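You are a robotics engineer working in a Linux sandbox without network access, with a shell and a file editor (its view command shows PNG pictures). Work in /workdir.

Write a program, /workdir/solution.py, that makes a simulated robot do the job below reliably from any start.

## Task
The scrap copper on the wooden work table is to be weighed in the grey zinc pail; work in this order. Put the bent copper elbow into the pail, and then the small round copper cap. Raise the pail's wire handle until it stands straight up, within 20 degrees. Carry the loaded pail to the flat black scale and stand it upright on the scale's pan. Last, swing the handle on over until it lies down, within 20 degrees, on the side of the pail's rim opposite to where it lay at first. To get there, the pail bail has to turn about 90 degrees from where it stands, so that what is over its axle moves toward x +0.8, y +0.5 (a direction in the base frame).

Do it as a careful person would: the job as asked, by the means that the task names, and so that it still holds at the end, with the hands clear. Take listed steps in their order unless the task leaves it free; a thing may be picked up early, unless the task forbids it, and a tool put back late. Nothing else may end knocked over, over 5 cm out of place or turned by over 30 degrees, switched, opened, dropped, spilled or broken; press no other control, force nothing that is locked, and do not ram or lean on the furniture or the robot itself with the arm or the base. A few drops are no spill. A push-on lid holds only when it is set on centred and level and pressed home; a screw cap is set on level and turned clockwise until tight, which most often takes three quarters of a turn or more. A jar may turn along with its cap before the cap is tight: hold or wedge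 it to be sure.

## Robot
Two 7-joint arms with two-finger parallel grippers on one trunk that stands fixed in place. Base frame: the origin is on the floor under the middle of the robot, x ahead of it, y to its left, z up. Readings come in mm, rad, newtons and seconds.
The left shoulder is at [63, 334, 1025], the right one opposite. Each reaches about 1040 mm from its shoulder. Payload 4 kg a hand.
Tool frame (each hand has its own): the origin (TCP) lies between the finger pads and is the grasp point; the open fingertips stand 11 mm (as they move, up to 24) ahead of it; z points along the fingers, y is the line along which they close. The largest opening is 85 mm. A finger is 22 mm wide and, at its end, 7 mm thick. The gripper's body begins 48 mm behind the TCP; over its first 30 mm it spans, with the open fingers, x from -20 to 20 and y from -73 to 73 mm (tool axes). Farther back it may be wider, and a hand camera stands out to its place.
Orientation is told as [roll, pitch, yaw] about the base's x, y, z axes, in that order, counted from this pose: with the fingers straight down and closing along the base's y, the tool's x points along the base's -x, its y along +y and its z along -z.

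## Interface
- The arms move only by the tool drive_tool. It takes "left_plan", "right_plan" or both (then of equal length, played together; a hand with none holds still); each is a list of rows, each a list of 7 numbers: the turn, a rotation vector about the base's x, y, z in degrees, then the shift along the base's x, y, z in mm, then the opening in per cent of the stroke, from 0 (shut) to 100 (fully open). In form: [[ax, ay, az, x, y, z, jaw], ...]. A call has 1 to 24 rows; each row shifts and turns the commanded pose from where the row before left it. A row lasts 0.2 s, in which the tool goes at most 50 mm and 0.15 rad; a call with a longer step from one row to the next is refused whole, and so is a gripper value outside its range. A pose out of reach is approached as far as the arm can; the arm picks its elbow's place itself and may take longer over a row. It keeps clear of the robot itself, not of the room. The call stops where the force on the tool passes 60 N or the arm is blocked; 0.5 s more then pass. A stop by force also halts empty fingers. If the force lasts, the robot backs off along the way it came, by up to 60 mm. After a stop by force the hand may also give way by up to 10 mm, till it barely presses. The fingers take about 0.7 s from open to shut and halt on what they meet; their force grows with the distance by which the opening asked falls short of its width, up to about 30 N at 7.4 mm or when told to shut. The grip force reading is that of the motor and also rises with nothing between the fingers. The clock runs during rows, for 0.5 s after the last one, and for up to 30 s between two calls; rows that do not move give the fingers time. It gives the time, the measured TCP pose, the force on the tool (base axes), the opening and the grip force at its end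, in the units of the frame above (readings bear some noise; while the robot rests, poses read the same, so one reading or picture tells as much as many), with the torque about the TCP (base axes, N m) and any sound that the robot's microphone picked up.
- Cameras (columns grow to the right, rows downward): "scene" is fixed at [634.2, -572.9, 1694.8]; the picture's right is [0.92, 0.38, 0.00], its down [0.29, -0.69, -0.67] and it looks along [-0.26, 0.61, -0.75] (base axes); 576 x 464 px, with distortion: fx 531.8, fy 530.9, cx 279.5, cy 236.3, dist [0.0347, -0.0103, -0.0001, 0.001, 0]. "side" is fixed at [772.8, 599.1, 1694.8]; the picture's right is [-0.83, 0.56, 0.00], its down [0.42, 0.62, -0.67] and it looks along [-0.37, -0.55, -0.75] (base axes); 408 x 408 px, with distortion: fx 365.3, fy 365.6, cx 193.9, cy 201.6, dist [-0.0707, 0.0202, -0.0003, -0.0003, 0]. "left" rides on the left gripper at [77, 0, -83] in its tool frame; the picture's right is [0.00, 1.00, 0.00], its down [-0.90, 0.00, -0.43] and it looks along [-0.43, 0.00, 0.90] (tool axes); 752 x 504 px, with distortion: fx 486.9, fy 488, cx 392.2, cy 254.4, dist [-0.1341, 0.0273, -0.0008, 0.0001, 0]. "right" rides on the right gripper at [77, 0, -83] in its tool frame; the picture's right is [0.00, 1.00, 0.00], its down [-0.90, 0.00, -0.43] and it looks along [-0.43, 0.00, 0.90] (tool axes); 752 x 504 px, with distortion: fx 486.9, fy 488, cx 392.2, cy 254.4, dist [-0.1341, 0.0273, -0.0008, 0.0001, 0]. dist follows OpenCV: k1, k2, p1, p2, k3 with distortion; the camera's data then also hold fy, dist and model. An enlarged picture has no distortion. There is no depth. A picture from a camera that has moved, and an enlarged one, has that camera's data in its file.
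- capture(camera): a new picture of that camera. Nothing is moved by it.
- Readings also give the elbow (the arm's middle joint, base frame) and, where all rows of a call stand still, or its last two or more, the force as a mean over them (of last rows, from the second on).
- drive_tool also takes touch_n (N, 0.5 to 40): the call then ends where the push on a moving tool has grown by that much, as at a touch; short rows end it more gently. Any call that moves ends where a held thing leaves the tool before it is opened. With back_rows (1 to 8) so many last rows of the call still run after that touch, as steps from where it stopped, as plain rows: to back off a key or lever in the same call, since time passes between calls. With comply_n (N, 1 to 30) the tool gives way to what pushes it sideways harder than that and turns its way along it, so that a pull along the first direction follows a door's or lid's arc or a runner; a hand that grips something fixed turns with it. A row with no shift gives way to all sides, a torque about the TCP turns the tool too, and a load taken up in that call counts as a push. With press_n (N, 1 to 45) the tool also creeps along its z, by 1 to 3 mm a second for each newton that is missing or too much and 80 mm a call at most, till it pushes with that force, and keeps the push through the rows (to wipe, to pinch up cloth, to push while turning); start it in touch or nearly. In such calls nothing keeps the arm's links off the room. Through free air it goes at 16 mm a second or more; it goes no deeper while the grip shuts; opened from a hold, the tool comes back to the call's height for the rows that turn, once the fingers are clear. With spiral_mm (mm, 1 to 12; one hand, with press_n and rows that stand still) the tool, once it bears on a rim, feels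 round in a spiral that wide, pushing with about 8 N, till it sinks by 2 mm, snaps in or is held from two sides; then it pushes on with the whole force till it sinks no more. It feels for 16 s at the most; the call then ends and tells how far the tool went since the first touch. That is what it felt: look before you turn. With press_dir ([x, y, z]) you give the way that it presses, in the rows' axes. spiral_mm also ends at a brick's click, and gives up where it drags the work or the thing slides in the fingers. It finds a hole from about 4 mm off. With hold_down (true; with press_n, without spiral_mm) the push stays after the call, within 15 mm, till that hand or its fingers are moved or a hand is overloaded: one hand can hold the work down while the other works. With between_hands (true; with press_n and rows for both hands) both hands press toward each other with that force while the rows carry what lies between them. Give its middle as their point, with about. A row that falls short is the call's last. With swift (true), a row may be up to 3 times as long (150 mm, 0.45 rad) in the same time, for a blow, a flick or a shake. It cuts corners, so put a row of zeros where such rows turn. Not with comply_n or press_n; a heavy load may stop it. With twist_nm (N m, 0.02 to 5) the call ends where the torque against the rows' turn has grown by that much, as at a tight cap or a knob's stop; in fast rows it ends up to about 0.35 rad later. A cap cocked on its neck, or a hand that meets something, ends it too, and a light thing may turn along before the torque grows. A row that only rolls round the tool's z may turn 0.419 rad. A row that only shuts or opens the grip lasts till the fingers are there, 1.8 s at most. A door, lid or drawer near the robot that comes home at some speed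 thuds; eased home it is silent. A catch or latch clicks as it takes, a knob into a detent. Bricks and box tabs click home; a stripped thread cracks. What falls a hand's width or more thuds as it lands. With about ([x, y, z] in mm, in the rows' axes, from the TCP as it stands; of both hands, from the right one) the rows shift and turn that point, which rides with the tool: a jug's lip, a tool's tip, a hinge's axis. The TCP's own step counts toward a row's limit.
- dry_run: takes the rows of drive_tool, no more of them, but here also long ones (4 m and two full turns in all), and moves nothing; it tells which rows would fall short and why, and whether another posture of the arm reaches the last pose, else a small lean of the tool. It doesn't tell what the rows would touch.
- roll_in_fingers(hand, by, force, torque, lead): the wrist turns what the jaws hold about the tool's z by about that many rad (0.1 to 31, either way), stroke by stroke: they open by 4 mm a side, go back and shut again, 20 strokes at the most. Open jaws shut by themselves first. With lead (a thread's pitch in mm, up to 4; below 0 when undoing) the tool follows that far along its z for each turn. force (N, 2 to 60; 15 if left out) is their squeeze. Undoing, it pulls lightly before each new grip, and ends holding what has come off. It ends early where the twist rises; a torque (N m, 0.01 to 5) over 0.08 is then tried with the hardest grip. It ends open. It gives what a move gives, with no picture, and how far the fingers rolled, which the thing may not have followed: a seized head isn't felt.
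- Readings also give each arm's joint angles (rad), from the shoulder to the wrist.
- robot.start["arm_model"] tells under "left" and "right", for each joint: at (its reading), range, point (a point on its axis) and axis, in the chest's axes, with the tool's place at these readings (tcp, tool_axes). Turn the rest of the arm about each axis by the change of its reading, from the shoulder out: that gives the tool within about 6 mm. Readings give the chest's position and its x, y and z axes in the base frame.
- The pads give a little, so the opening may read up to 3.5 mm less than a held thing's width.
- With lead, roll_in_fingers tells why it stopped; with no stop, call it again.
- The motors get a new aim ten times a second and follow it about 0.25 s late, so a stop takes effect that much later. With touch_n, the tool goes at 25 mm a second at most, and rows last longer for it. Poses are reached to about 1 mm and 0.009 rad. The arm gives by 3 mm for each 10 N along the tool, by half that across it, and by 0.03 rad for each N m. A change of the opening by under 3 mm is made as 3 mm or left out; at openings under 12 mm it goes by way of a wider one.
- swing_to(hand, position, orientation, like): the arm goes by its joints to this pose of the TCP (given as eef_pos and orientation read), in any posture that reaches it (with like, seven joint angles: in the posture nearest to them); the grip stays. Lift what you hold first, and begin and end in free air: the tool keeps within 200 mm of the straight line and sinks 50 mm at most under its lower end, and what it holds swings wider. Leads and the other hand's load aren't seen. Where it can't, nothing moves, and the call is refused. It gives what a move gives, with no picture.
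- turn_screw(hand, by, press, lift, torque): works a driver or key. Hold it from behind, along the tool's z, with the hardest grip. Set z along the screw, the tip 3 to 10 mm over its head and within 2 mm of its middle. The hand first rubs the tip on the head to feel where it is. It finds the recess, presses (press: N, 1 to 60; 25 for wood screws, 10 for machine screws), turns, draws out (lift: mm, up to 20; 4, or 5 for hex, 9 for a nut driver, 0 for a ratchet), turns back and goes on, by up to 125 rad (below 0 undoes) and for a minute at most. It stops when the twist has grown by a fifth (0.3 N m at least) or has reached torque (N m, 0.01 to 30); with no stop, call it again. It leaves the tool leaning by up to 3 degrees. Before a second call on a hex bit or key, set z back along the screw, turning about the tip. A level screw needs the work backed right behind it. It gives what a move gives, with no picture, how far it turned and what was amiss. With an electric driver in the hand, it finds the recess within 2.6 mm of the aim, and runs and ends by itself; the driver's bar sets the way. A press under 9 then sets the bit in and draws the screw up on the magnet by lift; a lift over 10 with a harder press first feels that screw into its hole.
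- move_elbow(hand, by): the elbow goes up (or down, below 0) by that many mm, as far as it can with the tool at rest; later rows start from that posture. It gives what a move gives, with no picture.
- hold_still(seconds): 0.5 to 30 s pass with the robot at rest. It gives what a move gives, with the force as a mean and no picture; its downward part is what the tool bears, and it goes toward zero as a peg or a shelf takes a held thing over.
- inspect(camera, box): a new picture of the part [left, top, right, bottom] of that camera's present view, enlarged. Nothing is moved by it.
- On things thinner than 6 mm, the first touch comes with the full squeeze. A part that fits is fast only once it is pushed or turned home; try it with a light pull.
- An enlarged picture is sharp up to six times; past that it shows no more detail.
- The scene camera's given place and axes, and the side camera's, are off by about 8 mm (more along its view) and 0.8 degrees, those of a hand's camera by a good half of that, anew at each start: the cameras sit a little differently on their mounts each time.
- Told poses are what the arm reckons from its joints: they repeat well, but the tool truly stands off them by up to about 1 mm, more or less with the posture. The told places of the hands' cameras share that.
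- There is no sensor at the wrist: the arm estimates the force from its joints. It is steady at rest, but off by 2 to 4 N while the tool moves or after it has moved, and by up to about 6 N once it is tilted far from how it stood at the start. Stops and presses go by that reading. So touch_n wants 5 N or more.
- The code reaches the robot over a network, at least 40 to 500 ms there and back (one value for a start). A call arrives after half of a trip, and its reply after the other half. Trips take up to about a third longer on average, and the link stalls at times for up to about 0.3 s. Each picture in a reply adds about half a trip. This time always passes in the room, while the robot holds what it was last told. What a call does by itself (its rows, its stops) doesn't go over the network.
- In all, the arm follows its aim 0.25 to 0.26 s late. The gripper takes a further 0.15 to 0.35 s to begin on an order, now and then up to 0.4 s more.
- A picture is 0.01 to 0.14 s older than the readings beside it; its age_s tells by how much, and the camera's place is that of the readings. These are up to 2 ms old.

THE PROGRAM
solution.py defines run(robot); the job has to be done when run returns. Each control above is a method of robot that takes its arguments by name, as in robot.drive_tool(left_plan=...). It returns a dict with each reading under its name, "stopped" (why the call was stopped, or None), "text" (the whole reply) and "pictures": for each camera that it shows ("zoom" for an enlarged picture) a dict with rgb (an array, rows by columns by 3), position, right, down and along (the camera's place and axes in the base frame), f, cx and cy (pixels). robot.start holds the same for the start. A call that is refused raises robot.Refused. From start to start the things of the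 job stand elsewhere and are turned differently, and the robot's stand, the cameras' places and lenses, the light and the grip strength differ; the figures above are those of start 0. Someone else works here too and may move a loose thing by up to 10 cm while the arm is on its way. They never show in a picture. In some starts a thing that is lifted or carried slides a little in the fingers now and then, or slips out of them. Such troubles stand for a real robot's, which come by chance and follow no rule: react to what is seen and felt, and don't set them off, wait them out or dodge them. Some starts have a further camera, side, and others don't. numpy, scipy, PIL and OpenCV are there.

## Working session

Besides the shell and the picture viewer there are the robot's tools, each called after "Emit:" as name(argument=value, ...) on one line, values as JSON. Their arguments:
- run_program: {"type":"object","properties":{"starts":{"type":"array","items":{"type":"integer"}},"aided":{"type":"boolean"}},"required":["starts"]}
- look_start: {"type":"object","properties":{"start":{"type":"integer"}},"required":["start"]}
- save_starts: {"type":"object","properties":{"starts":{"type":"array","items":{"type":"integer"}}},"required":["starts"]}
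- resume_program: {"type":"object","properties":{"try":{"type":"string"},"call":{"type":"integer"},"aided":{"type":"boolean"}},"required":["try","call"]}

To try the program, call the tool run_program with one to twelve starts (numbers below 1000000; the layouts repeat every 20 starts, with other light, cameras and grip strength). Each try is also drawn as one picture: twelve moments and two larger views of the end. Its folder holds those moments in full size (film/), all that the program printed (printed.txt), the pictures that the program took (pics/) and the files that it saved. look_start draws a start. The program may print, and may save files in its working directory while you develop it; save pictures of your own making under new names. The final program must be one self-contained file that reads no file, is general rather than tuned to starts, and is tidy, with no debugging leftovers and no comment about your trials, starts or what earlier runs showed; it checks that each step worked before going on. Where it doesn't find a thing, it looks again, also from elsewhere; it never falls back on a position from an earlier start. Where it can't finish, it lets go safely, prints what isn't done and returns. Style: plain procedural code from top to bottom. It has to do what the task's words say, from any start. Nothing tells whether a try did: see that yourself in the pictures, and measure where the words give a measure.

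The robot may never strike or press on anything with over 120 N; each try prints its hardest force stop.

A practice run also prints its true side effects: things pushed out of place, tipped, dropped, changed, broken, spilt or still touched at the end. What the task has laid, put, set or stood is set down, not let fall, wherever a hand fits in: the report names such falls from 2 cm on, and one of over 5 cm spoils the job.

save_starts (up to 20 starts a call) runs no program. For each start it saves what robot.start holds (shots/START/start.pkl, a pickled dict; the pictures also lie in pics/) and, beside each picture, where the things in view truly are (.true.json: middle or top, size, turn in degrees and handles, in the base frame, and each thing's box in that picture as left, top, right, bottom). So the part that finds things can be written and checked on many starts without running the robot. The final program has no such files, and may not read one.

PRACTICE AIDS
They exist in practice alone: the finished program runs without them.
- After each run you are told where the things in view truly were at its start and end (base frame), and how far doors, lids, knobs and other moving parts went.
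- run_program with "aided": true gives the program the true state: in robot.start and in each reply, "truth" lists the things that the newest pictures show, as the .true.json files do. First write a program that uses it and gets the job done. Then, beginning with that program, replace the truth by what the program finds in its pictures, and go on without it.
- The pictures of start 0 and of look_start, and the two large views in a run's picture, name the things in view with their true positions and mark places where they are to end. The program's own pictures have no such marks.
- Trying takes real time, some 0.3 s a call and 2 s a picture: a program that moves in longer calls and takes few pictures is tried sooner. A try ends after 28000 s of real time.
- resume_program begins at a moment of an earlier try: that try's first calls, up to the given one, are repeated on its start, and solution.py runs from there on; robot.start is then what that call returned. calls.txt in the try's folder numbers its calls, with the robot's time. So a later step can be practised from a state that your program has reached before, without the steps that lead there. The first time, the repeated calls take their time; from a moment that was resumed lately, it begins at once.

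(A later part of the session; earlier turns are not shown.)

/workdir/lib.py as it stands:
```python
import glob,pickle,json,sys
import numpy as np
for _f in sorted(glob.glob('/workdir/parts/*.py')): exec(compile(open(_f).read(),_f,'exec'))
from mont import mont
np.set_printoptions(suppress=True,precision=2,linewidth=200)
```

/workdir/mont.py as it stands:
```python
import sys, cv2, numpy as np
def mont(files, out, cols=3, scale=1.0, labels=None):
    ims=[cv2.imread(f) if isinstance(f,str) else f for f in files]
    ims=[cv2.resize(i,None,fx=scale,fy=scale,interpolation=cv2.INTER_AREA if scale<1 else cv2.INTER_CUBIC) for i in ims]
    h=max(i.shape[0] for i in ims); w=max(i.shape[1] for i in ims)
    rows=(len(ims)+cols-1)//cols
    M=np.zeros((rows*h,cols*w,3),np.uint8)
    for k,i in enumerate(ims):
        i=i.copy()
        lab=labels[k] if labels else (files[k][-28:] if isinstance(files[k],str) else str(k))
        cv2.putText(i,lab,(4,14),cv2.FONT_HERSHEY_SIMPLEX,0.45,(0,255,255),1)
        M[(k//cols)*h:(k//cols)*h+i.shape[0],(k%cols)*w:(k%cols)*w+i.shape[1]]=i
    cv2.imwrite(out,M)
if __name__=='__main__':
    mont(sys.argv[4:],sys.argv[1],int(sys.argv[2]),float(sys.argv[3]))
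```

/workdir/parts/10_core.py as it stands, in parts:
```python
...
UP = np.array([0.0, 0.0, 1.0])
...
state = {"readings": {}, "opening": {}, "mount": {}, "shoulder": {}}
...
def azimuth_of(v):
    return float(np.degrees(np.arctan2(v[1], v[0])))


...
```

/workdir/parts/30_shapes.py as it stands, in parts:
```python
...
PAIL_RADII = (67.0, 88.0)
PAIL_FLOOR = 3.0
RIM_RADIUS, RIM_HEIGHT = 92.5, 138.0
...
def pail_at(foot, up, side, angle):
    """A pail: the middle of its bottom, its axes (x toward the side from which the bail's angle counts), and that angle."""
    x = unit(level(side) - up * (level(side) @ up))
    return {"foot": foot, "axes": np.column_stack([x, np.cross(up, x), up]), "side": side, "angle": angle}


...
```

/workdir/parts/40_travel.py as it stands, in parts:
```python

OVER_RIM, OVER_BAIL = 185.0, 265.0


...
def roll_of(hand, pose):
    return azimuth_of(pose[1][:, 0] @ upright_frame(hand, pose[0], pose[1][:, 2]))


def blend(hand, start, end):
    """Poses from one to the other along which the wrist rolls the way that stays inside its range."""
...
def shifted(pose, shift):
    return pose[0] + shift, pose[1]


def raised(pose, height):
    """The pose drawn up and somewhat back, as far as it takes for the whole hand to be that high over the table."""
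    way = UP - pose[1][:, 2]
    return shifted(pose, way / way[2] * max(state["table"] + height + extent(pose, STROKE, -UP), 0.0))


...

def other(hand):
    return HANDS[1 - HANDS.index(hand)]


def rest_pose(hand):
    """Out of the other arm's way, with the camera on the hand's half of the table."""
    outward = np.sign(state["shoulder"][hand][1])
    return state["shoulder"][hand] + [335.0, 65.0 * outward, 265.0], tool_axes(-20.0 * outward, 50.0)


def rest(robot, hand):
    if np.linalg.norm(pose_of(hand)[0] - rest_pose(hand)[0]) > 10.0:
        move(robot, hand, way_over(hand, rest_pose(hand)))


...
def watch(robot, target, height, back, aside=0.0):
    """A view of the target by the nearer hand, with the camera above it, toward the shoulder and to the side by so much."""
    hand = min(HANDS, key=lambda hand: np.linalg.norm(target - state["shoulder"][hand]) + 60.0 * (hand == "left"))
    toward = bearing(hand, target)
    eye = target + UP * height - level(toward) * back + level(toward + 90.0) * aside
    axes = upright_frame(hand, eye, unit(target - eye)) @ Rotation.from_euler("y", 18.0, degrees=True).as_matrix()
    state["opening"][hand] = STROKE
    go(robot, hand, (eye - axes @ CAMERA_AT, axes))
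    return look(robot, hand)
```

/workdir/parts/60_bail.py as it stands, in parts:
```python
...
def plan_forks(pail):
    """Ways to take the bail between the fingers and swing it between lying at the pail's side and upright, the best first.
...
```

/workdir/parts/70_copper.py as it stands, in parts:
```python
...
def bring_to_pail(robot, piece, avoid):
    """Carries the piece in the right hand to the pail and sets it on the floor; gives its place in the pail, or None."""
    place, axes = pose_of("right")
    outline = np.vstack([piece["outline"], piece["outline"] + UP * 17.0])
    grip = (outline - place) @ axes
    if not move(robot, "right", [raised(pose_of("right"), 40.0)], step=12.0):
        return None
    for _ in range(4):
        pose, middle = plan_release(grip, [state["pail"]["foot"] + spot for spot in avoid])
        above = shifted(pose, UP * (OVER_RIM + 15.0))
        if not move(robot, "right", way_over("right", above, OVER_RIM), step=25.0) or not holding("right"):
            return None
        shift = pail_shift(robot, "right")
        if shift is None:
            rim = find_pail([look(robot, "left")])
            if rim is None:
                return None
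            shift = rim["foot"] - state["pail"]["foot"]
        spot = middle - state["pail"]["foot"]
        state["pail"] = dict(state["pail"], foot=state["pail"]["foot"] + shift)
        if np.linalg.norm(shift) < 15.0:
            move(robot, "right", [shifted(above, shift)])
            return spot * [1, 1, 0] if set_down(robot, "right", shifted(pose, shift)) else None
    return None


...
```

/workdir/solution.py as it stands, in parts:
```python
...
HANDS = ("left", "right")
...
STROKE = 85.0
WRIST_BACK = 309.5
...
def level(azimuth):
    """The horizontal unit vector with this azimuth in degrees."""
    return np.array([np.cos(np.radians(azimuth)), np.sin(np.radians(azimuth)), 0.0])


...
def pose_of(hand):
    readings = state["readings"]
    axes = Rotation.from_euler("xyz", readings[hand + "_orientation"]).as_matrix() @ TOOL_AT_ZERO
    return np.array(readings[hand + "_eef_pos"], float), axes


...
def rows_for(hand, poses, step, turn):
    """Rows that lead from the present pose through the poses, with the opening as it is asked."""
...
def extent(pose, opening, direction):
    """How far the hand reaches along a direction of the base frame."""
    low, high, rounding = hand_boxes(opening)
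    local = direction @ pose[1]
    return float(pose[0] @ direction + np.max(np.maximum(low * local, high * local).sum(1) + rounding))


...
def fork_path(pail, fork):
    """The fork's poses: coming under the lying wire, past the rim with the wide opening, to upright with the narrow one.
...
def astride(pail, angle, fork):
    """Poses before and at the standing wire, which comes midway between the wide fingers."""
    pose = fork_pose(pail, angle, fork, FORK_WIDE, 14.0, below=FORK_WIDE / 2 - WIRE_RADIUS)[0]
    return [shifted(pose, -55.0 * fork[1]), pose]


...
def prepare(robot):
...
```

Emit:
run_program(starts=[0], aided=true)

```text
start 0: the program ran to its end; ended at 185 s after 95 calls; force stops 0; side effects: none; picture: runs/011_start0/film.png
truly, at the start (base frame, mm): copper elbow middle [466.0, 270.0, 869.0], turned 144.0 degrees; zinc pail middle [579.0, -210.0, 930.0], turned 122.0 degrees; pipe cap middle [548.0, 402.0, 867.0], turned 22.0 degrees; pail bail middle [528.0, -243.0, 986.0], turned to -0.0 degrees (shut 0.0, open 180.0); kitchen scale pan top [638.0, 20.0, 878.0], turned -90.0 degrees; kitchen scale tare button middle [534.0, -35.0, 879.0], slid to -0.0 (shut 0.0, open 2.0); kitchen scale middle [620.0, 20.0, 869.0], turned -90.0 degrees; thread tape middle [510.0, 330.0, 867.0], turned 6.0 degrees
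truly, at the end (base frame, mm): copper elbow middle [646.0, 36.0, 891.0], turned 170.0 degrees; zinc pail middle [639.0, 16.0, 948.0], turned 123.0 degrees; pipe cap middle [664.0, 5.0, 889.0], turned -58.0 degrees; pail bail middle [691.0, 49.0, 1004.0], turned to 180.0 degrees (shut 0.0, open 180.0); kitchen scale pan top [638.0, 20.0, 878.0], turned -90.0 degrees; spin dryer lid middle [779.0, 420.0, 1207.0], turned to -0.0 degrees (shut 0.0, open 95.0); spin button middle [630.0, 380.0, 948.0], slid to -0.0 (shut 0.0, open 3.0); thread tape middle [510.0, 330.0, 867.0], turned 6.0 degrees; main water valve middle [826.0, -400.0, 1160.0], turned to 90.0 degrees (shut 0.0, open 90.0)
truly, parts that move: pail bail turns from 0 (shut) to 180 (open) degrees: -0 at the start, -0 to 180 on the way, 180 at the end; kitchen scale tare button slides from 0 (shut) to 2 (open) mm: -0 at the start, -0 to -0 on the way, -0 at the end; spin button slides from 0 (shut) to 3 (open) mm: -0 at the start, -0 to -0 on the way, -0 at the end; spin dryer lid turns from 0 (shut) to 95 (open) degrees: -0 at the start, -0 to -0 on the way, -0 at the end; pump motor fan turns from 0 (shut) to 360 (open) degrees: 0 at the start, 0 to 0 on the way, 0 at the end; tester switch slides from 0 (shut) to 12 (open) mm: 0 at the start, 0 to 0 on the way, 0 at the end; main water valve turns from 0 (shut) to 90 (open) degrees: 90 at the start, 90 to 90 on the way, 90 at the end
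24 views
```

```bash
cd /workdir && cat > showlog.py <<'EOF'
import pickle,sys,cv2,numpy as np
from mont import mont
L=pickle.load(open(sys.argv[1]+'/log.pkl','rb'))
idx=[int(a) for a in sys.argv[4:]] or range(len(L))
mont([L[i]['rgb'][:,:,::-1] for i in idx],'view/log.png',int(sys.argv[2]),float(sys.argv[3]),[f"{i} {L[i]['hand'][0]} {L[i]['where'][:34]}" for i in idx])
EOF
python showlog.py runs/011_start0 5 0.42; python - <<'EOF'
import pickle,numpy as np
L=pickle.load(open('/workdir/runs/011_start0/log.pkl','rb'))
for i,v in enumerate(L):
    K=v['K']; print(i,v['where'][:30],np.round(v['tool'][0]),v['opening'],v['F'],'pail',K['zinc pail']['centre'],K['zinc pail'].get('tilt'),K['pail bail']['now'],K['copper elbow']['centre'],K['pipe cap']['centre'])
EOF
```

```text
0 search/study_pail [ 398.  399. 1290.] 85.2 [0.7, 0.9, 0.9] pail [579.0, -210.0, 930.0] 0 -0.0 [466.0, 270.0, 869.0] [548.0, 402.0, 867.0]
1 watch/study_pail [ 500. -187. 1190.] 85.2 [-0.9, 1.4, 0.4] pail [579.0, -210.0, 930.0] 0 -0.0 [466.0, 270.0, 869.0] [548.0, 402.0, 867.0]
2 watch/study_pail [ 520. -266. 1191.] 85.2 [-0.7, 1.2, 0.3] pail [579.0, -210.0, 930.0] 0 -0.0 [466.0, 270.0, 869.0] [548.0, 402.0, 867.0]
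3 search [ 398.  399. 1290.] 85.2 [0.5, 1.6, 1.7] pail [579.0, -210.0, 930.0] 0 -0.0 [466.0, 270.0, 869.0] [548.0, 402.0, 867.0]
4 search/put_in_pail [ 398.  399. 1290.] 85.2 [0.5, 1.6, 1.7] pail [579.0, -210.0, 930.0] 0 -0.0 [466.0, 270.0, 869.0] [548.0, 402.0, 867.0]
5 pick_up/put_in_pail [462. 264. 971.] 85.2 [-0.8, 0.9, -0.5] pail [579.0, -210.0, 930.0] 0 -0.0 [466.0, 270.0, 869.0] [548.0, 402.0, 867.0]
6 pail_shift/bring_to_pail/put_i [ 588. -179. 1098.] 32.4 [-0.1, 0.1, 0.0] pail [579.0, -210.0, 930.0] 0 -0.0 [587.0, -180.0, 1079.0] [548.0, 402.0, 867.0]
7 search/put_in_pail [ 398.  399. 1290.] 85.2 [0.7, 1.2, 0.7] pail [579.0, -210.0, 930.0] 0 -0.0 [586.0, -190.0, 873.0] [548.0, 402.0, 867.0]
8 pick_up/put_in_pail [544. 398. 974.] 85.2 [-0.8, 1.5, -0.9] pail [579.0, -210.0, 930.0] 0 -0.0 [586.0, -190.0, 873.0] [548.0, 402.0, 867.0]
9 pail_shift/bring_to_pail/put_i [ 606. -223. 1097.] 21.6 [-2.5, 1.4, 1.2] pail [579.0, -210.0, 930.0] 0 -0.0 [586.0, -190.0, 873.0] [605.0, -223.0, 1077.0]
10 watch/study_pail [ 500. -185. 1190.] 85.2 [-1.1, 0.6, 0.4] pail [579.0, -210.0, 930.0] 0 -0.0 [586.0, -190.0, 873.0] [604.0, -221.0, 871.0]
11 watch/study_pail [ 520. -267. 1191.] 85.2 [-1.1, 1.6, -0.3] pail [579.0, -210.0, 930.0] 0 -0.0 [586.0, -190.0, 873.0] [604.0, -221.0, 871.0]
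12 pail_shift/swing_bail [ 449. -302. 1062.] 36.4 [-1.4, 1.6, 0.8] pail [579.0, -210.0, 930.0] 0 -0.0 [586.0, -190.0, 873.0] [604.0, -221.0, 871.0]
13 watch/study_pail [ 500. -184. 1191.] 85.2 [-0.5, 0.1, 1.4] pail [579.0, -210.0, 930.0] 0 91.2 [586.0, -190.0, 873.0] [604.0, -221.0, 871.0]
14 watch/study_pail [ 520. -268. 1191.] 85.2 [-1.8, 1.5, 0.3] pail [579.0, -210.0, 930.0] 0 91.2 [586.0, -190.0, 873.0] [604.0, -221.0, 871.0]
15 pail_shift/carry_pail [ 558. -172. 1127.] 39.6 [0.7, 0.9, 2.2] pail [579.0, -210.0, 930.0] 0 91.2 [586.0, -190.0, 873.0] [604.0, -221.0, 871.0]
16 carry_pail [ 581. -209. 1123.] 4.4 [1.8, 1.4, -1.9] pail [580.0, -214.0, 969.0] 1 91.5 [586.0, -194.0, 911.0] [604.0, -225.0, 910.0]
17 carry_pail [ 638.   23. 1126.] 4.4 [2.2, 1.0, -1.6] pail [637.0, 19.0, 972.0] 1 91.3 [643.0, 38.0, 915.0] [661.0, 7.0, 913.0]
18 carry_pail [ 398. -398. 1290.] 85.2 [-0.3, 0.7, 0.3] pail [637.0, 19.0, 972.0] 1 91.3 [643.0, 38.0, 915.0] [661.0, 7.0, 913.0]
19 watch/study_pail [ 552.   22. 1207.] 85.2 [-0.1, 0.1, -0.5] pail [640.0, 16.0, 948.0] 0 92.2 [646.0, 36.0, 891.0] [664.0, 5.0, 889.0]
20 watch/study_pail [ 600.  -57. 1207.] 85.2 [-0.6, 0.6, 0.9] pail [640.0, 16.0, 948.0] 0 92.2 [646.0, 36.0, 891.0] [664.0, 5.0, 889.0]
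21 pail_shift/swing_bail [ 578.  124. 1106.] 36.0 [1.4, 1.9, 3.8] pail [640.0, 16.0, 948.0] 0 92.2 [646.0, 36.0, 891.0] [664.0, 5.0, 889.0]
22 watch/study_pail [ 554.   18. 1208.] 85.2 [-1.1, 0.3, -0.7] pail [639.0, 16.0, 948.0] 0 180.0 [646.0, 36.0, 891.0] [664.0, 5.0, 889.0]
23 watch/study_pail [ 602.  -62. 1207.] 85.2 [-0.1, 1.4, 1.4] pail [639.0, 16.0, 948.0] 0 180.0 [646.0, 36.0, 891.0] [664.0, 5.0, 889.0]
```

View /workdir/view/log.png

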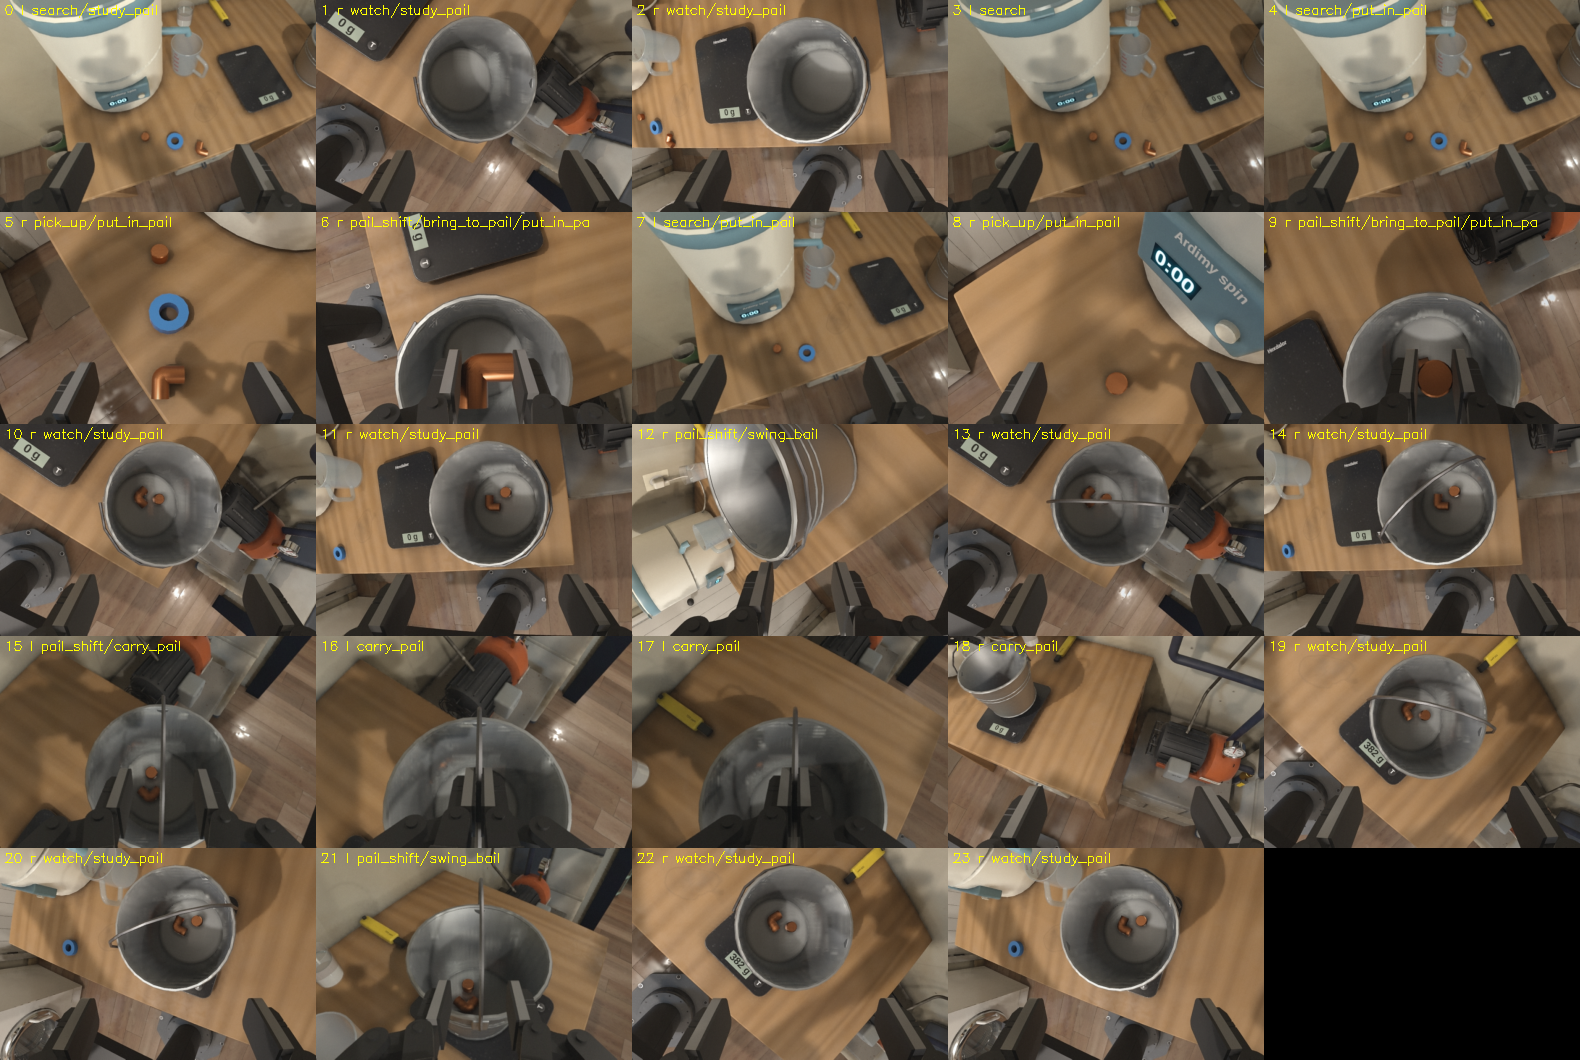

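```bash
cd /workdir && sed -i 's/Rotation.from_euler("y", 18.0, degrees=True)/Rotation.from_euler("y", 22.0, degrees=True)/; s/\[335.0, 65.0 \* outward, 265.0\], tool_axes(-20.0 \* outward, 50.0)/[315.0, 65.0 * outward, 265.0], tool_axes(-20.0 * outward, 47.0)/' parts/40_travel.py && sed -i 's/^PAIL_FLOOR = 3.0/PAIL_FLOOR = 3.5/' parts/30_shapes.py && cat parts/*.py ex8.py > solution.py
```

```text
(no output)
```

Emit:
run_program(starts=[1,3,5,8,11,16], aided=true)

```text
start 1: the program ran to its end; ended at 171 s after 91 calls; force stops 0; side effects: none; picture: runs/012_start1/film.png
truly, at the start (base frame, mm): copper elbow middle [551.0, 271.0, 869.0], turned -124.0 degrees; zinc pail middle [565.0, -264.0, 930.0], turned 13.0 degrees; pipe cap middle [564.0, 152.0, 867.0], turned -44.0 degrees; pail bail middle [551.0, -205.0, 986.0], turned to -0.0 degrees (shut 0.0, open 180.0); kitchen scale pan top [638.0, 20.0, 878.0], turned -90.0 degrees; kitchen scale tare button middle [534.0, -35.0, 879.0], slid to -0.0 (shut 0.0, open 2.0); kitchen scale middle [620.0, 20.0, 869.0], turned -90.0 degrees
truly, at the end (base frame, mm): copper elbow middle [659.0, 45.0, 891.0], turned -116.0 degrees; zinc pail middle [639.0, 19.0, 948.0], turned 13.0 degrees; pipe cap middle [658.0, -3.0, 889.0], turned -128.0 degrees; pail bail middle [653.0, -40.0, 1004.0], turned to 180.0 degrees (shut 0.0, open 180.0); kitchen scale pan top [638.0, 20.0, 878.0], turned -90.0 degrees; spin dryer lid middle [779.0, 420.0, 1207.0], turned to -0.0 degrees (shut 0.0, open 95.0); spin button middle [630.0, 380.0, 948.0], slid to -0.0 (shut 0.0, open 3.0); thread tape middle [510.0, 330.0, 867.0], turned 6.0 degrees
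truly, parts that move: pail bail turns from 0 (shut) to 180 (open) degrees: -0 at the start, -0 to 180 on the way, 180 at the end; kitchen scale tare button slides from 0 (shut) to 2 (open) mm: -0 at the start, -0 to -0 on the way, -0 at the end; spin button slides from 0 (shut) to 3 (open) mm: -0 at the start, -0 to -0 on the way, -0 at the end; spin dryer lid turns from 0 (shut) to 95 (open) degrees: -0 at the start, -0 to -0 on the way, -0 at the end; filter flush valve turns from 0 (shut) to 90 (open) degrees: 0 at the start, 0 to 0 on the way, 0 at the end; main water valve turns from 0 (shut) to 90 (open) degrees: 90 at the start, 90 to 90 on the way, 90 at the end; dehumidifier switch turns from 0 (shut) to 50 (open) degrees: -0 at the start, -0 to -0 on the way, -0 at the end; pump motor fan turns from 0 (shut) to 360 (open) degrees: 0 at the start, 0 to 0 on the way, 0 at the end
24 views

start 3: the program ran to its end; ended at 187 s after 95 calls; force stops 0; side effects: none; picture: runs/012_start3/film.png
truly, at the start (base frame, mm): copper elbow middle [477.0, 265.0, 869.0], turned -159.0 degrees; zinc pail middle [698.0, -140.0, 930.0], turned -80.0 degrees; pipe cap middle [458.0, 131.0, 867.0], turned 58.0 degrees; pail bail middle [758.0, -130.0, 986.0], turned to -0.0 degrees (shut 0.0, open 180.0); kitchen scale pan top [638.0, 70.0, 878.0], turned -90.0 degrees; kitchen scale tare button middle [534.0, 15.0, 879.0], slid to -0.0 (shut 0.0, open 2.0); kitchen scale middle [620.0, 70.0, 869.0], turned -90.0 degrees
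truly, at the end (base frame, mm): copper elbow middle [662.0, 98.0, 891.0], turned -108.0 degrees; zinc pail middle [655.0, 74.0, 948.0], turned -80.0 degrees; pipe cap middle [685.0, 62.0, 889.0], turned 11.0 degrees; pail bail middle [595.0, 63.0, 1004.0], turned to 180.0 degrees (shut 0.0, open 180.0); kitchen scale pan top [638.0, 70.0, 878.0], turned -90.0 degrees; spin dryer lid middle [780.0, 470.0, 1207.0], turned to -0.0 degrees (shut 0.0, open 95.0); thread tape middle [510.0, 380.0, 867.0], turned 6.0 degrees
truly, parts that move: pail bail turns from 0 (shut) to 180 (open) degrees: -0 at the start, -0 to 180 on the way, 180 at the end; kitchen scale tare button slides from 0 (shut) to 2 (open) mm: -0 at the start, -0 to -0 on the way, -0 at the end; spin button slides from 0 (shut) to 3 (open) mm: -0 at the start, -0 to -0 on the way, -0 at the end; spin dryer lid turns from 0 (shut) to 95 (open) degrees: -0 at the start, -0 to -0 on the way, -0 at the end; filter flush valve turns from 0 (shut) to 90 (open) degrees: 0 at the start, 0 to 0 on the way, 0 at the end; main water valve turns from 0 (shut) to 90 (open) degrees: 90 at the start, 90 to 90 on the way, 90 at the end; tester switch slides from 0 (shut) to 12 (open) mm: 0 at the start, 0 to 0 on the way, 0 at the end; pump motor fan turns from 0 (shut) to 360 (open) degrees: 0 at the start, 0 to 0 on the way, 0 at the end
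24 views

start 5: the program crashed; ended at 86 s after 54 calls; force stops 0; side effects: none; picture: runs/012_start5/film.png
truly, at the start (base frame, mm): copper elbow middle [473.0, -80.0, 869.0], turned -62.0 degrees; zinc pail middle [636.0, -243.0, 930.0], turned -95.0 degrees; pipe cap middle [566.0, 325.0, 867.0], turned -106.0 degrees; pail bail middle [697.0, -248.0, 986.0], turned to -0.0 degrees (shut 0.0, open 180.0); kitchen scale pan top [638.0, -30.0, 878.0], turned -90.0 degrees; kitchen scale tare button middle [534.0, -85.0, 879.0], slid to -0.0 (shut 0.0, open 2.0)
truly, at the end (base frame, mm): copper elbow middle [645.0, -212.0, 873.0], turned -14.0 degrees; zinc pail middle [636.0, -243.0, 930.0], turned -95.0 degrees; pipe cap middle [661.0, -259.0, 871.0], turned 178.0 degrees; pail bail middle [697.0, -248.0, 986.0], turned to -0.0 degrees (shut 0.0, open 180.0); kitchen scale pan top [638.0, -30.0, 878.0], turned -90.0 degrees; filter flush valve middle [826.0, -254.0, 1210.0], turned to 0.0 degrees (shut 0.0, open 90.0); main water valve middle [826.0, -450.0, 1160.0], turned to 90.0 degrees (shut 0.0, open 90.0); kitchen scale tare button middle [534.0, -85.0, 879.0], slid to -0.0 (shut 0.0, open 2.0); spin dryer lid middle [780.0, 370.0, 1207.0], turned to -0.0 degrees (shut 0.0, open 95.0); kitchen scale middle [620.0, -30.0, 869.0], turned -90.0 degrees; spin button middle [631.0, 330.0, 948.0], slid to -0.0 (shut 0.0, open 3.0)
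truly, parts that move: pail bail turns from 0 (shut) to 180 (open) degrees: -0 at the start, -0 to -0 on the way, -0 at the end; kitchen scale tare button slides from 0 (shut) to 2 (open) mm: -0 at the start, -0 to -0 on the way, -0 at the end; spin button slides from 0 (shut) to 3 (open) mm: -0 at the start, -0 to -0 on the way, -0 at the end; spin dryer lid turns from 0 (shut) to 95 (open) degrees: -0 at the start, -0 to -0 on the way, -0 at the end; filter flush valve turns from 0 (shut) to 90 (open) degrees: 0 at the start, 0 to 0 on the way, 0 at the end; main water valve turns from 0 (shut) to 90 (open) degrees: 90 at the start, 90 to 90 on the way, 90 at the end; dehumidifier switch turns from 0 (shut) to 50 (open) degrees: -0 at the start, -0 to -0 on the way, -0 at the end; pump motor fan turns from 0 (shut) to 360 (open) degrees: 0 at the start, 0 to 0 on the way, 0 at the end
Traceback (most recent call last):
  File "solution.py", line 775, in run
    try: run0(robot)
         ~~~~^^^^^^^
  File "solution.py", line 732, in run
    swing_bail(robot, state["pail"], True, 0)
    ~~~~~~~~~~^^^^^^^^^^^^^^^^^^^^^^^^^^^^^^^
  File "solution.py", line 497, in swing_bail
    raise Trouble("the pail's handle is out of reach")
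<run_path>.Trouble: the pail's handle is out of reach

start 8: the program ran to its end; ended at 168 s after 94 calls; force stops 0; side effects: none; picture: runs/012_start8/film.png
truly, at the start (base frame, mm): copper elbow middle [646.0, 250.0, 869.0], turned -163.0 degrees; zinc pail middle [586.0, -248.0, 930.0], turned 178.0 degrees; pipe cap middle [642.0, 166.0, 867.0], turned 88.0 degrees; pail bail middle [584.0, -309.0, 986.0], turned to -0.0 degrees (shut 0.0, open 180.0); kitchen scale pan top [688.0, -30.0, 878.0], turned -90.0 degrees; spin button middle [681.0, 330.0, 948.0], slid to -0.0 (shut 0.0, open 3.0); kitchen scale tare button middle [584.0, -85.0, 879.0], slid to -0.0 (shut 0.0, open 2.0); spin dryer lid middle [830.0, 370.0, 1207.0], turned to -0.0 degrees (shut 0.0, open 95.0)
truly, at the end (base frame, mm): copper elbow middle [714.0, 0.0, 891.0], turned -122.0 degrees; zinc pail middle [695.0, -29.0, 948.0], turned 178.0 degrees; pipe cap middle [713.0, -53.0, 889.0], turned 6.0 degrees; pail bail middle [698.0, 31.0, 1004.0], turned to 180.0 degrees (shut 0.0, open 180.0); kitchen scale pan top [688.0, -30.0, 878.0], turned -90.0 degrees
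truly, parts that move: pail bail turns from 0 (shut) to 180 (open) degrees: -0 at the start, -0 to 180 on the way, 180 at the end; spin button slides from 0 (shut) to 3 (open) mm: -0 at the start, -0 to -0 on the way, -0 at the end; kitchen scale tare button slides from 0 (shut) to 2 (open) mm: -0 at the start, -0 to -0 on the way, -0 at the end; spin dryer lid turns from 0 (shut) to 95 (open) degrees: -0 at the start, -0 to -0 on the way, -0 at the end; filter flush valve turns from 0 (shut) to 90 (open) degrees: 0 at the start, 0 to 0 on the way, 0 at the end; main water valve turns from 0 (shut) to 90 (open) degrees: 90 at the start, 90 to 90 on the way, 90 at the end; dehumidifier switch turns from 0 (shut) to 50 (open) degrees: -0 at the start, -0 to -0 on the way, -0 at the end; pump motor fan turns from 0 (shut) to 360 (open) degrees: 0 at the start, 0 to 0 on the way, 0 at the end
24 views

start 11: the program ran to its end; ended at 197 s after 96 calls; force stops 0; side effects: none; picture: runs/012_start11/film.png
truly, at the start (base frame, mm): copper elbow middle [634.0, 309.0, 869.0], turned -47.0 degrees; zinc pail middle [751.0, -158.0, 930.0], turned -49.0 degrees; pipe cap middle [599.0, 198.0, 867.0], turned -152.0 degrees; pail bail middle [797.0, -118.0, 986.0], turned to -0.0 degrees (shut 0.0, open 180.0); kitchen scale pan top [688.0, 70.0, 878.0], turned -90.0 degrees; kitchen scale tare button middle [584.0, 15.0, 879.0], slid to -0.0 (shut 0.0, open 2.0); kitchen scale middle [670.0, 70.0, 869.0], turned -90.0 degrees
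truly, at the end (base frame, mm): copper elbow middle [705.0, 98.0, 891.0], turned -27.0 degrees; zinc pail middle [693.0, 69.0, 948.0], turned -48.0 degrees; pipe cap middle [727.0, 53.0, 889.0], turned 154.0 degrees; pail bail middle [648.0, 28.0, 1004.0], turned to 180.0 degrees (shut 0.0, open 180.0); kitchen scale pan top [688.0, 70.0, 878.0], turned -90.0 degrees
truly, parts that move: pail bail turns from 0 (shut) to 180 (open) degrees: -0 at the start, -0 to 180 on the way, 180 at the end; kitchen scale tare button slides from 0 (shut) to 2 (open) mm: -0 at the start, -0 to -0 on the way, -0 at the end; filter flush valve turns from 0 (shut) to 90 (open) degrees: 0 at the start, 0 to 0 on the way, 0 at the end; main water valve turns from 0 (shut) to 90 (open) degrees: 90 at the start, 90 to 90 on the way, 90 at the end; spin button slides from 0 (shut) to 3 (open) mm: -0 at the start, -0 to -0 on the way, -0 at the end; spin dryer lid turns from 0 (shut) to 95 (open) degrees: -0 at the start, -0 to -0 on the way, -0 at the end; dehumidifier switch turns from 0 (shut) to 50 (open) degrees: -0 at the start, -0 to -0 on the way, -0 at the end; tester switch slides from 0 (shut) to 12 (open) mm: 0 at the start, 0 to 0 on the way, 0 at the end
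move failed in rest right [ 770. -131. 1105.] [ 378. -399. 1290.] None 56.3
move failed in go right [ 783. -174. 1106.] [ 676. -128. 1186.] None 87.9
move failed in go right [ 778. -173. 1117.] [ 700. -220. 1186.] None 89.9
move failed in rest right [ 775. -173. 1127.] [ 378. -399. 1290.] None 91.9
move failed in carry_pail left [ 687.   71. 1107.] [ 687.   71. 1101.] None 147.3
move failed in carry_pail left [ 652.  106. 1136.] [ 652.  106. 1141.] None 151.2
24 views

start 16: the program ran to its end; ended at 260 s after 132 calls; force stops 0; side effects: none; picture: runs/012_start16/film.png
truly, at the start (base frame, mm): copper elbow middle [600.0, 471.0, 869.0], turned -96.0 degrees; zinc pail middle [621.0, -151.0, 930.0], turned -154.0 degrees; pipe cap middle [464.0, 218.0, 867.0], turned 27.0 degrees; pail bail middle [648.0, -206.0, 986.0], turned to -0.0 degrees (shut 0.0, open 180.0); kitchen scale pan top [638.0, 70.0, 878.0], turned -90.0 degrees; kitchen scale tare button middle [534.0, 15.0, 879.0], slid to -0.0 (shut 0.0, open 2.0)
truly, at the end (base frame, mm): copper elbow middle [652.0, 108.0, 891.0], turned -123.0 degrees; zinc pail middle [641.0, 76.0, 948.0], turned -154.0 degrees; pipe cap middle [668.0, 65.0, 889.0], turned -34.0 degrees; pail bail middle [615.0, 131.0, 1004.0], turned to 180.0 degrees (shut 0.0, open 180.0); kitchen scale pan top [638.0, 70.0, 878.0], turned -90.0 degrees; spin dryer lid middle [780.0, 470.0, 1207.0], turned to -0.0 degrees (shut 0.0, open 95.0); spin button middle [631.0, 430.0, 948.0], slid to -0.0 (shut 0.0, open 3.0); thread tape middle [503.0, 375.0, 867.0], turned 8.0 degrees
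truly, parts that move: pail bail turns from 0 (shut) to 180 (open) degrees: -0 at the start, -0 to 180 on the way, 180 at the end; kitchen scale tare button slides from 0 (shut) to 2 (open) mm: -0 at the start, -0 to -0 on the way, -0 at the end; spin button slides from 0 (shut) to 3 (open) mm: -0 at the start, -0 to -0 on the way, -0 at the end; spin dryer lid turns from 0 (shut) to 95 (open) degrees: -0 at the start, -0 to -0 on the way, -0 at the end; filter flush valve turns from 0 (shut) to 90 (open) degrees: 0 at the start, 0 to 0 on the way, 0 at the end; main water valve turns from 0 (shut) to 90 (open) degrees: 90 at the start, 90 to 90 on the way, 90 at the end; dehumidifier switch turns from 0 (shut) to 50 (open) degrees: -0 at the start, -0 to -0 on the way, -0 at the end; pump motor fan turns from 0 (shut) to 360 (open) degrees: 0 at the start, 0 to 0 on the way, 0 at the end
move failed in carry_pail right [ 637.   71. 1109.] [ 636.   71. 1102.] stopped in row 6 (right hand): the force on the tool changed by as much as was asked; the commanded pose now lies on the row's line, as far along as the tool got 207.8
34 views
```

```bash
cd /workdir; cat > tlog.py <<'EOF'
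import pickle,numpy as np,sys
L=pickle.load(open(sys.argv[1]+'/log.pkl','rb'))
for i,v in enumerate(L):
    K=v['K']; g=lambda n,k='centre':K.get(n,{}).get(k)
    print(i,v['hand'][0],v['where'][:22],np.round(v['tool'][0]).astype(int),v['opening'],'pail',g('zinc pail'),g('zinc pail','tilt'),g('pail bail','now'),g('copper elbow'),g('pipe cap'))
EOF
python tlog.py runs/012_start16 | head -32; sed -n 28,42p runs/012_start11/calls.txt | cut -c1-250
```

```text
0 l search/study_pail [ 378  400 1290] 85.2 pail [621.0, -151.0, 930.0] 0 -0.0 [600.0, 471.0, 869.0] [464.0, 218.0, 867.0]
1 r watch/study_pail [ 545 -128 1188] 85.2 pail [621.0, -151.0, 930.0] 0 -0.0 [600.0, 471.0, 869.0] [464.0, 218.0, 867.0]
2 r watch/study_pail [ 574 -214 1186] 85.2 pail [621.0, -151.0, 930.0] 0 -0.0 [600.0, 471.0, 869.0] [464.0, 218.0, 867.0]
3 l search [ 379  400 1290] 85.2 pail [621.0, -151.0, 930.0] 0 -0.0 [600.0, 471.0, 869.0] [464.0, 218.0, 867.0]
4 l search/put_in_pail [ 379  400 1290] 85.2 pail [621.0, -151.0, 930.0] 0 -0.0 [600.0, 471.0, 869.0] [464.0, 218.0, 867.0]
5 l pick_up/put_in_pail [596 472 972] 85.2 pail [621.0, -151.0, 930.0] 0 -0.0 [600.0, 471.0, 869.0] [464.0, 218.0, 867.0]
6 l watch/search/put_in_pa [ 495  444 1168] 84.8 pail [621.0, -151.0, 930.0] 0 -0.0 [579.0, 521.0, 869.0] [464.0, 218.0, 867.0]
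7 l pick_up/put_in_pail [576 520 972] 84.8 pail [621.0, -151.0, 930.0] 0 -0.0 [579.0, 521.0, 869.0] [464.0, 218.0, 867.0]
8 l watch/search/put_in_pa [ 478  484 1169] 85.2 pail [621.0, -151.0, 930.0] 0 -0.0 [576.0, 496.0, 869.0] [464.0, 218.0, 867.0]
9 l pick_up/put_in_pail [573 495 971] 85.2 pail [621.0, -151.0, 930.0] 0 -0.0 [576.0, 496.0, 869.0] [464.0, 218.0, 867.0]
10 l watch/search/put_in_pa [ 473  463 1169] 85.2 pail [621.0, -151.0, 930.0] 0 -0.0 [598.0, 473.0, 869.0] [464.0, 218.0, 867.0]
11 l pick_up/put_in_pail [596 474 972] 85.2 pail [621.0, -151.0, 930.0] 0 -0.0 [598.0, 473.0, 869.0] [464.0, 218.0, 867.0]
12 l watch/search/put_in_pa [ 495  446 1167] 85.2 pail [621.0, -151.0, 930.0] 0 -0.0 [577.0, 418.0, 869.0] [464.0, 218.0, 867.0]
13 l pick_up/put_in_pail [573 418 972] 85.2 pail [621.0, -151.0, 930.0] 0 -0.0 [577.0, 418.0, 869.0] [464.0, 218.0, 867.0]
14 l watch/search/put_in_pa [ 471  400 1168] 85.2 pail [621.0, -151.0, 930.0] 0 -0.0 [565.0, 377.0, 869.0] [464.0, 218.0, 867.0]
15 r pick_up/put_in_pail [562 374 973] 85.2 pail [621.0, -151.0, 930.0] 0 -0.0 [565.0, 377.0, 869.0] [464.0, 218.0, 867.0]
16 r pail_shift/bring_to_pa [ 628 -118 1099] 32.8 pail [621.0, -151.0, 930.0] 0 -0.0 [626.0, -119.0, 1081.0] [464.0, 218.0, 867.0]
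17 l search/put_in_pail [ 379  399 1290] 85.2 pail [621.0, -151.0, 930.0] 0 -0.0 [632.0, -119.0, 873.0] [464.0, 218.0, 867.0]
18 r pick_up/put_in_pail [462 216 974] 85.2 pail [621.0, -151.0, 930.0] 0 -0.0 [632.0, -119.0, 873.0] [464.0, 218.0, 867.0]
19 r pail_shift/bring_to_pa [ 648 -163 1095] 21.6 pail [621.0, -151.0, 930.0] 0 -0.0 [632.0, -119.0, 873.0] [647.0, -162.0, 1071.0]
20 r watch/study_pail [ 546 -127 1187] 85.2 pail [621.0, -151.0, 930.0] 0 -0.0 [632.0, -119.0, 873.0] [648.0, -162.0, 871.0]
21 r watch/study_pail [ 574 -215 1188] 85.2 pail [621.0, -151.0, 930.0] 0 -0.0 [632.0, -119.0, 873.0] [648.0, -162.0, 871.0]
22 r pail_shift/swing_bail [ 582 -314 1040] 36.0 pail [621.0, -151.0, 930.0] 0 -0.0 [632.0, -119.0, 873.0] [648.0, -162.0, 871.0]
23 r watch/study_pail [ 546 -127 1188] 84.8 pail [621.0, -151.0, 930.0] 0 91.0 [632.0, -119.0, 873.0] [648.0, -162.0, 871.0]
24 r watch/study_pail [ 574 -214 1187] 84.8 pail [621.0, -151.0, 930.0] 0 91.0 [632.0, -119.0, 873.0] [648.0, -162.0, 871.0]
25 r pail_shift/carry_pail [ 589 -167 1133] 40.5 pail [621.0, -151.0, 930.0] 0 91.0 [632.0, -119.0, 873.0] [648.0, -162.0, 871.0]
26 r carry_pail [ 620 -150 1125] 4.4 pail [624.0, -145.0, 965.0] 2 88.0 [636.0, -112.0, 909.0] [652.0, -155.0, 907.0]
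27 r carry_pail [ 636   72 1125] 4.4 pail [640.0, 78.0, 965.0] 2 87.9 [653.0, 111.0, 908.0] [669.0, 68.0, 907.0]
28 l carry_pail [ 379  399 1290] 85.2 pail [640.0, 78.0, 965.0] 2 87.9 [653.0, 111.0, 908.0] [669.0, 68.0, 907.0]
29 l watch/study_pail [ 598  138 1204] 85.2 pail [641.0, 76.0, 948.0] 0 87.2 [652.0, 108.0, 891.0] [668.0, 65.0, 889.0]
30 l watch/study_pail [ 560   56 1206] 85.2 pail [641.0, 76.0, 948.0] 0 87.2 [652.0, 108.0, 891.0] [668.0, 65.0, 889.0]
31 r pail_shift/swing_bail [ 555   73 1123] 36.0 pail [641.0, 76.0, 948.0] 0 87.2 [652.0, 108.0, 891.0] [668.0, 65.0, 889.0]
28 56.5 s capture
29 62.0 s drive_tool
30 62.2 s capture
31 64.4 s drive_tool
32 66.5 s drive_tool
33 68.0 s drive_tool
34 69.5 s drive_tool
35 72.8 s drive_tool
36 76.1 s drive_tool
37 76.3 s capture
38 77.4 s drive_tool
39 80.5 s drive_tool
40 82.2 s drive_tool
41 83.5 s drive_tool
42 86.3 s drive_tool
```

```bash
cd /workdir && python tlog.py runs/012_start3 | sed -n 14,22p;  python tlog.py runs/012_start11 | sed -n 6,22p; cut -c1-200 runs/012_start16/calls.txt | sed -n 12,50p
```

```text
13 r watch/study_pail [ 622 -114 1186] 85.2 pail [696.0, -144.0, 930.0] 0 86.0 [703.0, -120.0, 873.0] [726.0, -156.0, 871.0]
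14 r watch/study_pail [ 650 -204 1187] 85.2 pail [696.0, -144.0, 930.0] 0 86.0 [703.0, -120.0, 873.0] [726.0, -156.0, 871.0]
15 r pail_shift/carry_pail [ 677 -168 1133] 40.4 pail [696.0, -144.0, 930.0] 0 86.0 [703.0, -120.0, 873.0] [726.0, -156.0, 871.0]
16 r carry_pail [ 702 -144 1124] 4.8 pail [713.0, -140.0, 969.0] 1 96.5 [719.0, -116.0, 912.0] [741.0, -152.0, 910.0]
17 r carry_pail [ 643   71 1124] 4.8 pail [653.0, 75.0, 970.0] 1 96.9 [658.0, 99.0, 912.0] [681.0, 63.0, 910.0]
18 l carry_pail [ 378  399 1290] 36.8 pail [653.0, 75.0, 970.0] 1 96.9 [658.0, 99.0, 912.0] [681.0, 63.0, 910.0]
19 l watch/study_pail [ 599  139 1205] 85.2 pail [655.0, 74.0, 948.0] 0 95.6 [662.0, 98.0, 891.0] [684.0, 62.0, 889.0]
20 l watch/study_pail [ 560   54 1205] 85.2 pail [655.0, 74.0, 948.0] 0 95.6 [662.0, 98.0, 891.0] [684.0, 62.0, 889.0]
21 r pail_shift/swing_bail [ 603   62 1147] 36.0 pail [655.0, 74.0, 948.0] 0 95.6 [662.0, 98.0, 891.0] [684.0, 62.0, 889.0]
5 r pick_up/put_in_pail [630 306 973] 85.1 pail [751.0, -158.0, 930.0] 0 -0.0 [634.0, 309.0, 869.0] [599.0, 198.0, 867.0]
6 r pail_shift/bring_to_pa [ 770 -131 1098] 32.7 pail [751.0, -158.0, 930.0] 0 -0.0 [769.0, -134.0, 1081.0] [599.0, 198.0, 867.0]
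7 l search/put_in_pail [ 378  399 1290] 85.1 pail [751.0, -158.0, 930.0] 0 -0.0 [764.0, -129.0, 873.0] [599.0, 198.0, 867.0]
8 r pick_up/put_in_pail [596 197 973] 85.1 pail [751.0, -158.0, 930.0] 0 -0.0 [764.0, -129.0, 873.0] [599.0, 198.0, 867.0]
9 r pail_shift/bring_to_pa [ 785 -175 1096] 21.4 pail [751.0, -158.0, 930.0] 0 -0.0 [764.0, -129.0, 873.0] [784.0, -175.0, 1074.0]
10 r watch/study_pail [ 783 -174 1106] 85.1 pail [751.0, -158.0, 930.0] 0 -0.0 [764.0, -129.0, 873.0] [784.0, -174.0, 871.0]
11 r watch/study_pail [ 778 -173 1117] 85.1 pail [751.0, -158.0, 930.0] 0 -0.0 [764.0, -129.0, 873.0] [784.0, -174.0, 871.0]
12 l pail_shift/swing_bail [ 734    7 1054] 36.0 pail [751.0, -158.0, 930.0] 0 -0.0 [764.0, -129.0, 873.0] [784.0, -174.0, 871.0]
13 r watch/study_pail [ 676 -128 1186] 85.1 pail [751.0, -159.0, 930.0] 0 90.1 [764.0, -130.0, 873.0] [784.0, -174.0, 871.0]
14 r watch/study_pail [ 700 -221 1186] 85.1 pail [751.0, -159.0, 930.0] 0 90.1 [764.0, -130.0, 873.0] [784.0, -174.0, 871.0]
15 l pail_shift/carry_pail [ 716 -124 1118] 39.9 pail [751.0, -159.0, 930.0] 0 90.1 [764.0, -130.0, 873.0] [784.0, -174.0, 871.0]
16 l carry_pail [ 750 -158 1125] 4.3 pail [752.0, -160.0, 971.0] 1 92.0 [764.0, -132.0, 913.0] [784.0, -176.0, 912.0]
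17 l carry_pail [ 686   72 1125] 4.3 pail [692.0, 69.0, 968.0] 2 93.7 [705.0, 96.0, 909.0] [726.0, 52.0, 910.0]
18 r carry_pail [ 378 -398 1290] 85.1 pail [692.0, 69.0, 967.0] 2 93.7 [705.0, 96.0, 909.0] [726.0, 52.0, 909.0]
19 l watch/study_pail [ 646  138 1204] 85.1 pail [693.0, 68.0, 948.0] 0 92.0 [705.0, 98.0, 891.0] [727.0, 53.0, 889.0]
20 l watch/study_pail [ 610   52 1204] 85.1 pail [693.0, 68.0, 948.0] 0 92.0 [705.0, 98.0, 891.0] [727.0, 53.0, 889.0]
21 r pail_shift/swing_bail [ 653   40 1147] 35.6 pail [693.0, 68.0, 948.0] 0 92.0 [705.0, 98.0, 891.0] [727.0, 53.0, 889.0]
12 25.3 s capture
13 28.6 s drive_tool
14 28.9 s capture
15 30.5 s drive_tool
16 32.7 s drive_tool
17 34.3 s drive_tool
18 37.5 s drive_tool
19 37.8 s capture
20 40.3 s drive_tool
21 40.5 s capture
22 42.6 s drive_tool
23 44.8 s drive_tool
24 46.8 s drive_tool
25 49.3 s drive_tool
26 49.6 s capture
27 52.1 s drive_tool
28 52.3 s capture
29 54.0 s drive_tool
30 56.2 s drive_tool
31 58.4 s drive_tool
32 60.9 s drive_tool
33 61.1 s capture
34 63.8 s drive_tool
35 64.0 s capture
36 65.7 s drive_tool
37 67.8 s drive_tool
38 69.9 s drive_tool
39 73.1 s drive_tool
40 73.3 s capture
41 76.1 s drive_tool
42 76.4 s capture
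43 78.1 s drive_tool
44 80.2 s drive_tool
45 82.1 s drive_tool
46 84.9 s drive_tool
47 85.2 s capture
48 87.5 s drive_tool
49 91.0 s drive_tool
50 95.6 s drive_tool
```

```bash
cd /workdir && cat > t.py <<'EOF'
from lib import *
import time
state['table']=860.
for h,s in(('left',1),('right',-1)): state['shoulder'][h]=np.array([63,334.*s,1025])
def fdesc(fork):
    z = fork[1]; return (fork[0], round(azimuth_of(z)), round(float(np.degrees(np.arccos(-z[2])))), fork[2])
t=time.time(); P=plan_forks(pail_at(np.array([636,-243,860.]),UP,-5,0)); print(time.time()-t)
for h,f in P: print(h,fdesc(f))
EOF
python t.py; tail -8 runs/012_start5/calls.txt
```

```text
0.1095285415649414
right (-56.25, 60, 65, -1)
right (-56.25, 75, 65, 1)
right (-56.25, 60, 55, -1)
right (-45.0, 75, 65, 1)
right (-56.25, 75, 55, 1)
right (-45.0, 75, 55, 1)
right (-56.25, 60, 65, 1)
right (-56.25, 75, 45, 1)
right (-56.25, 60, 55, 1)
47 85.5 s dry_run
48 85.6 s dry_run
49 85.7 s dry_run
50 85.8 s dry_run
51 85.9 s dry_run
52 86.0 s dry_run
53 86.1 s dry_run
54 86.2 s dry_run
```

```bash
cd /workdir && python - <<'EOF'
import re
s=open('parts/40_travel.py').read()
old=s[s.index('def raised('):s.index('def other(')]
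new='''def raised(hand, pose, height):
    """The pose drawn up till the whole hand is that high over the table, and back enough to stay within reach."""
    way = UP - pose[1][:, 2]
    pose = shifted(pose, way / way[2] * max(state["table"] + height + extent(pose, STROKE, -UP), 0.0))
    to_wrist = pose[0] - WRIST_BACK * pose[1][:, 2] - state["shoulder"][hand]
    too_far = np.linalg.norm(to_wrist[:2]) - np.sqrt(max(LONGEST_REACH ** 2 - to_wrist[2] ** 2, 0.0))
    return shifted(pose, -level(azimuth_of(to_wrist)) * max(too_far, 0.0))


def way_over(hand, end, height=OVER_BAIL):
    """Poses that lead up, across at that height over the table or above it, and down to the end."""
    start = raised(hand, pose_of(hand), height)
    return [start] + [raised(hand, pose, height) for pose in blend(hand, start, raised(hand, end, height))] + [end]


'''
s=s.replace(old,new).replace("OVER_RIM, OVER_BAIL = 185.0, 265.0","OVER_RIM, OVER_BAIL = 185.0, 265.0\nLONGEST_REACH = 715.0")
open('parts/40_travel.py','w').write(s)
s=open('parts/70_copper.py').read()
s=s.replace('raised(pose_of("right"), 40.0)','raised("right", pose_of("right"), 40.0)')
open('parts/70_copper.py','w').write(s)
EOF
cat > ex9.py <<'EOF'
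TABLE_GUESS=860.
def run(robot):
    prepare(robot)
    for h in HANDS: rest(robot,h)
    pail=pail_at(np.array([636,-243,860.]),UP,-5,0)
    for hand,fork in plan_forks(pail)[:3]:
        entry, low, high, _ = fork_path(pail, fork); top = astride(pail, 90.0, fork)
        path = entry + low[1::2] + high[::2] + top[:1]
        P=way_over(hand, path[0]) + path[1:]
        print([(tuple(np.round(p[0]).astype(int).tolist()),round(roll_of(hand,p))) for p in P[:6]])
        print(robot.dry_run(**{hand + "_plan": rows_for(hand, P, np.inf, np.inf)})['text'][:700])
EOF
cat parts/*.py ex9.py > solution.py
```

```text
(no output)
```

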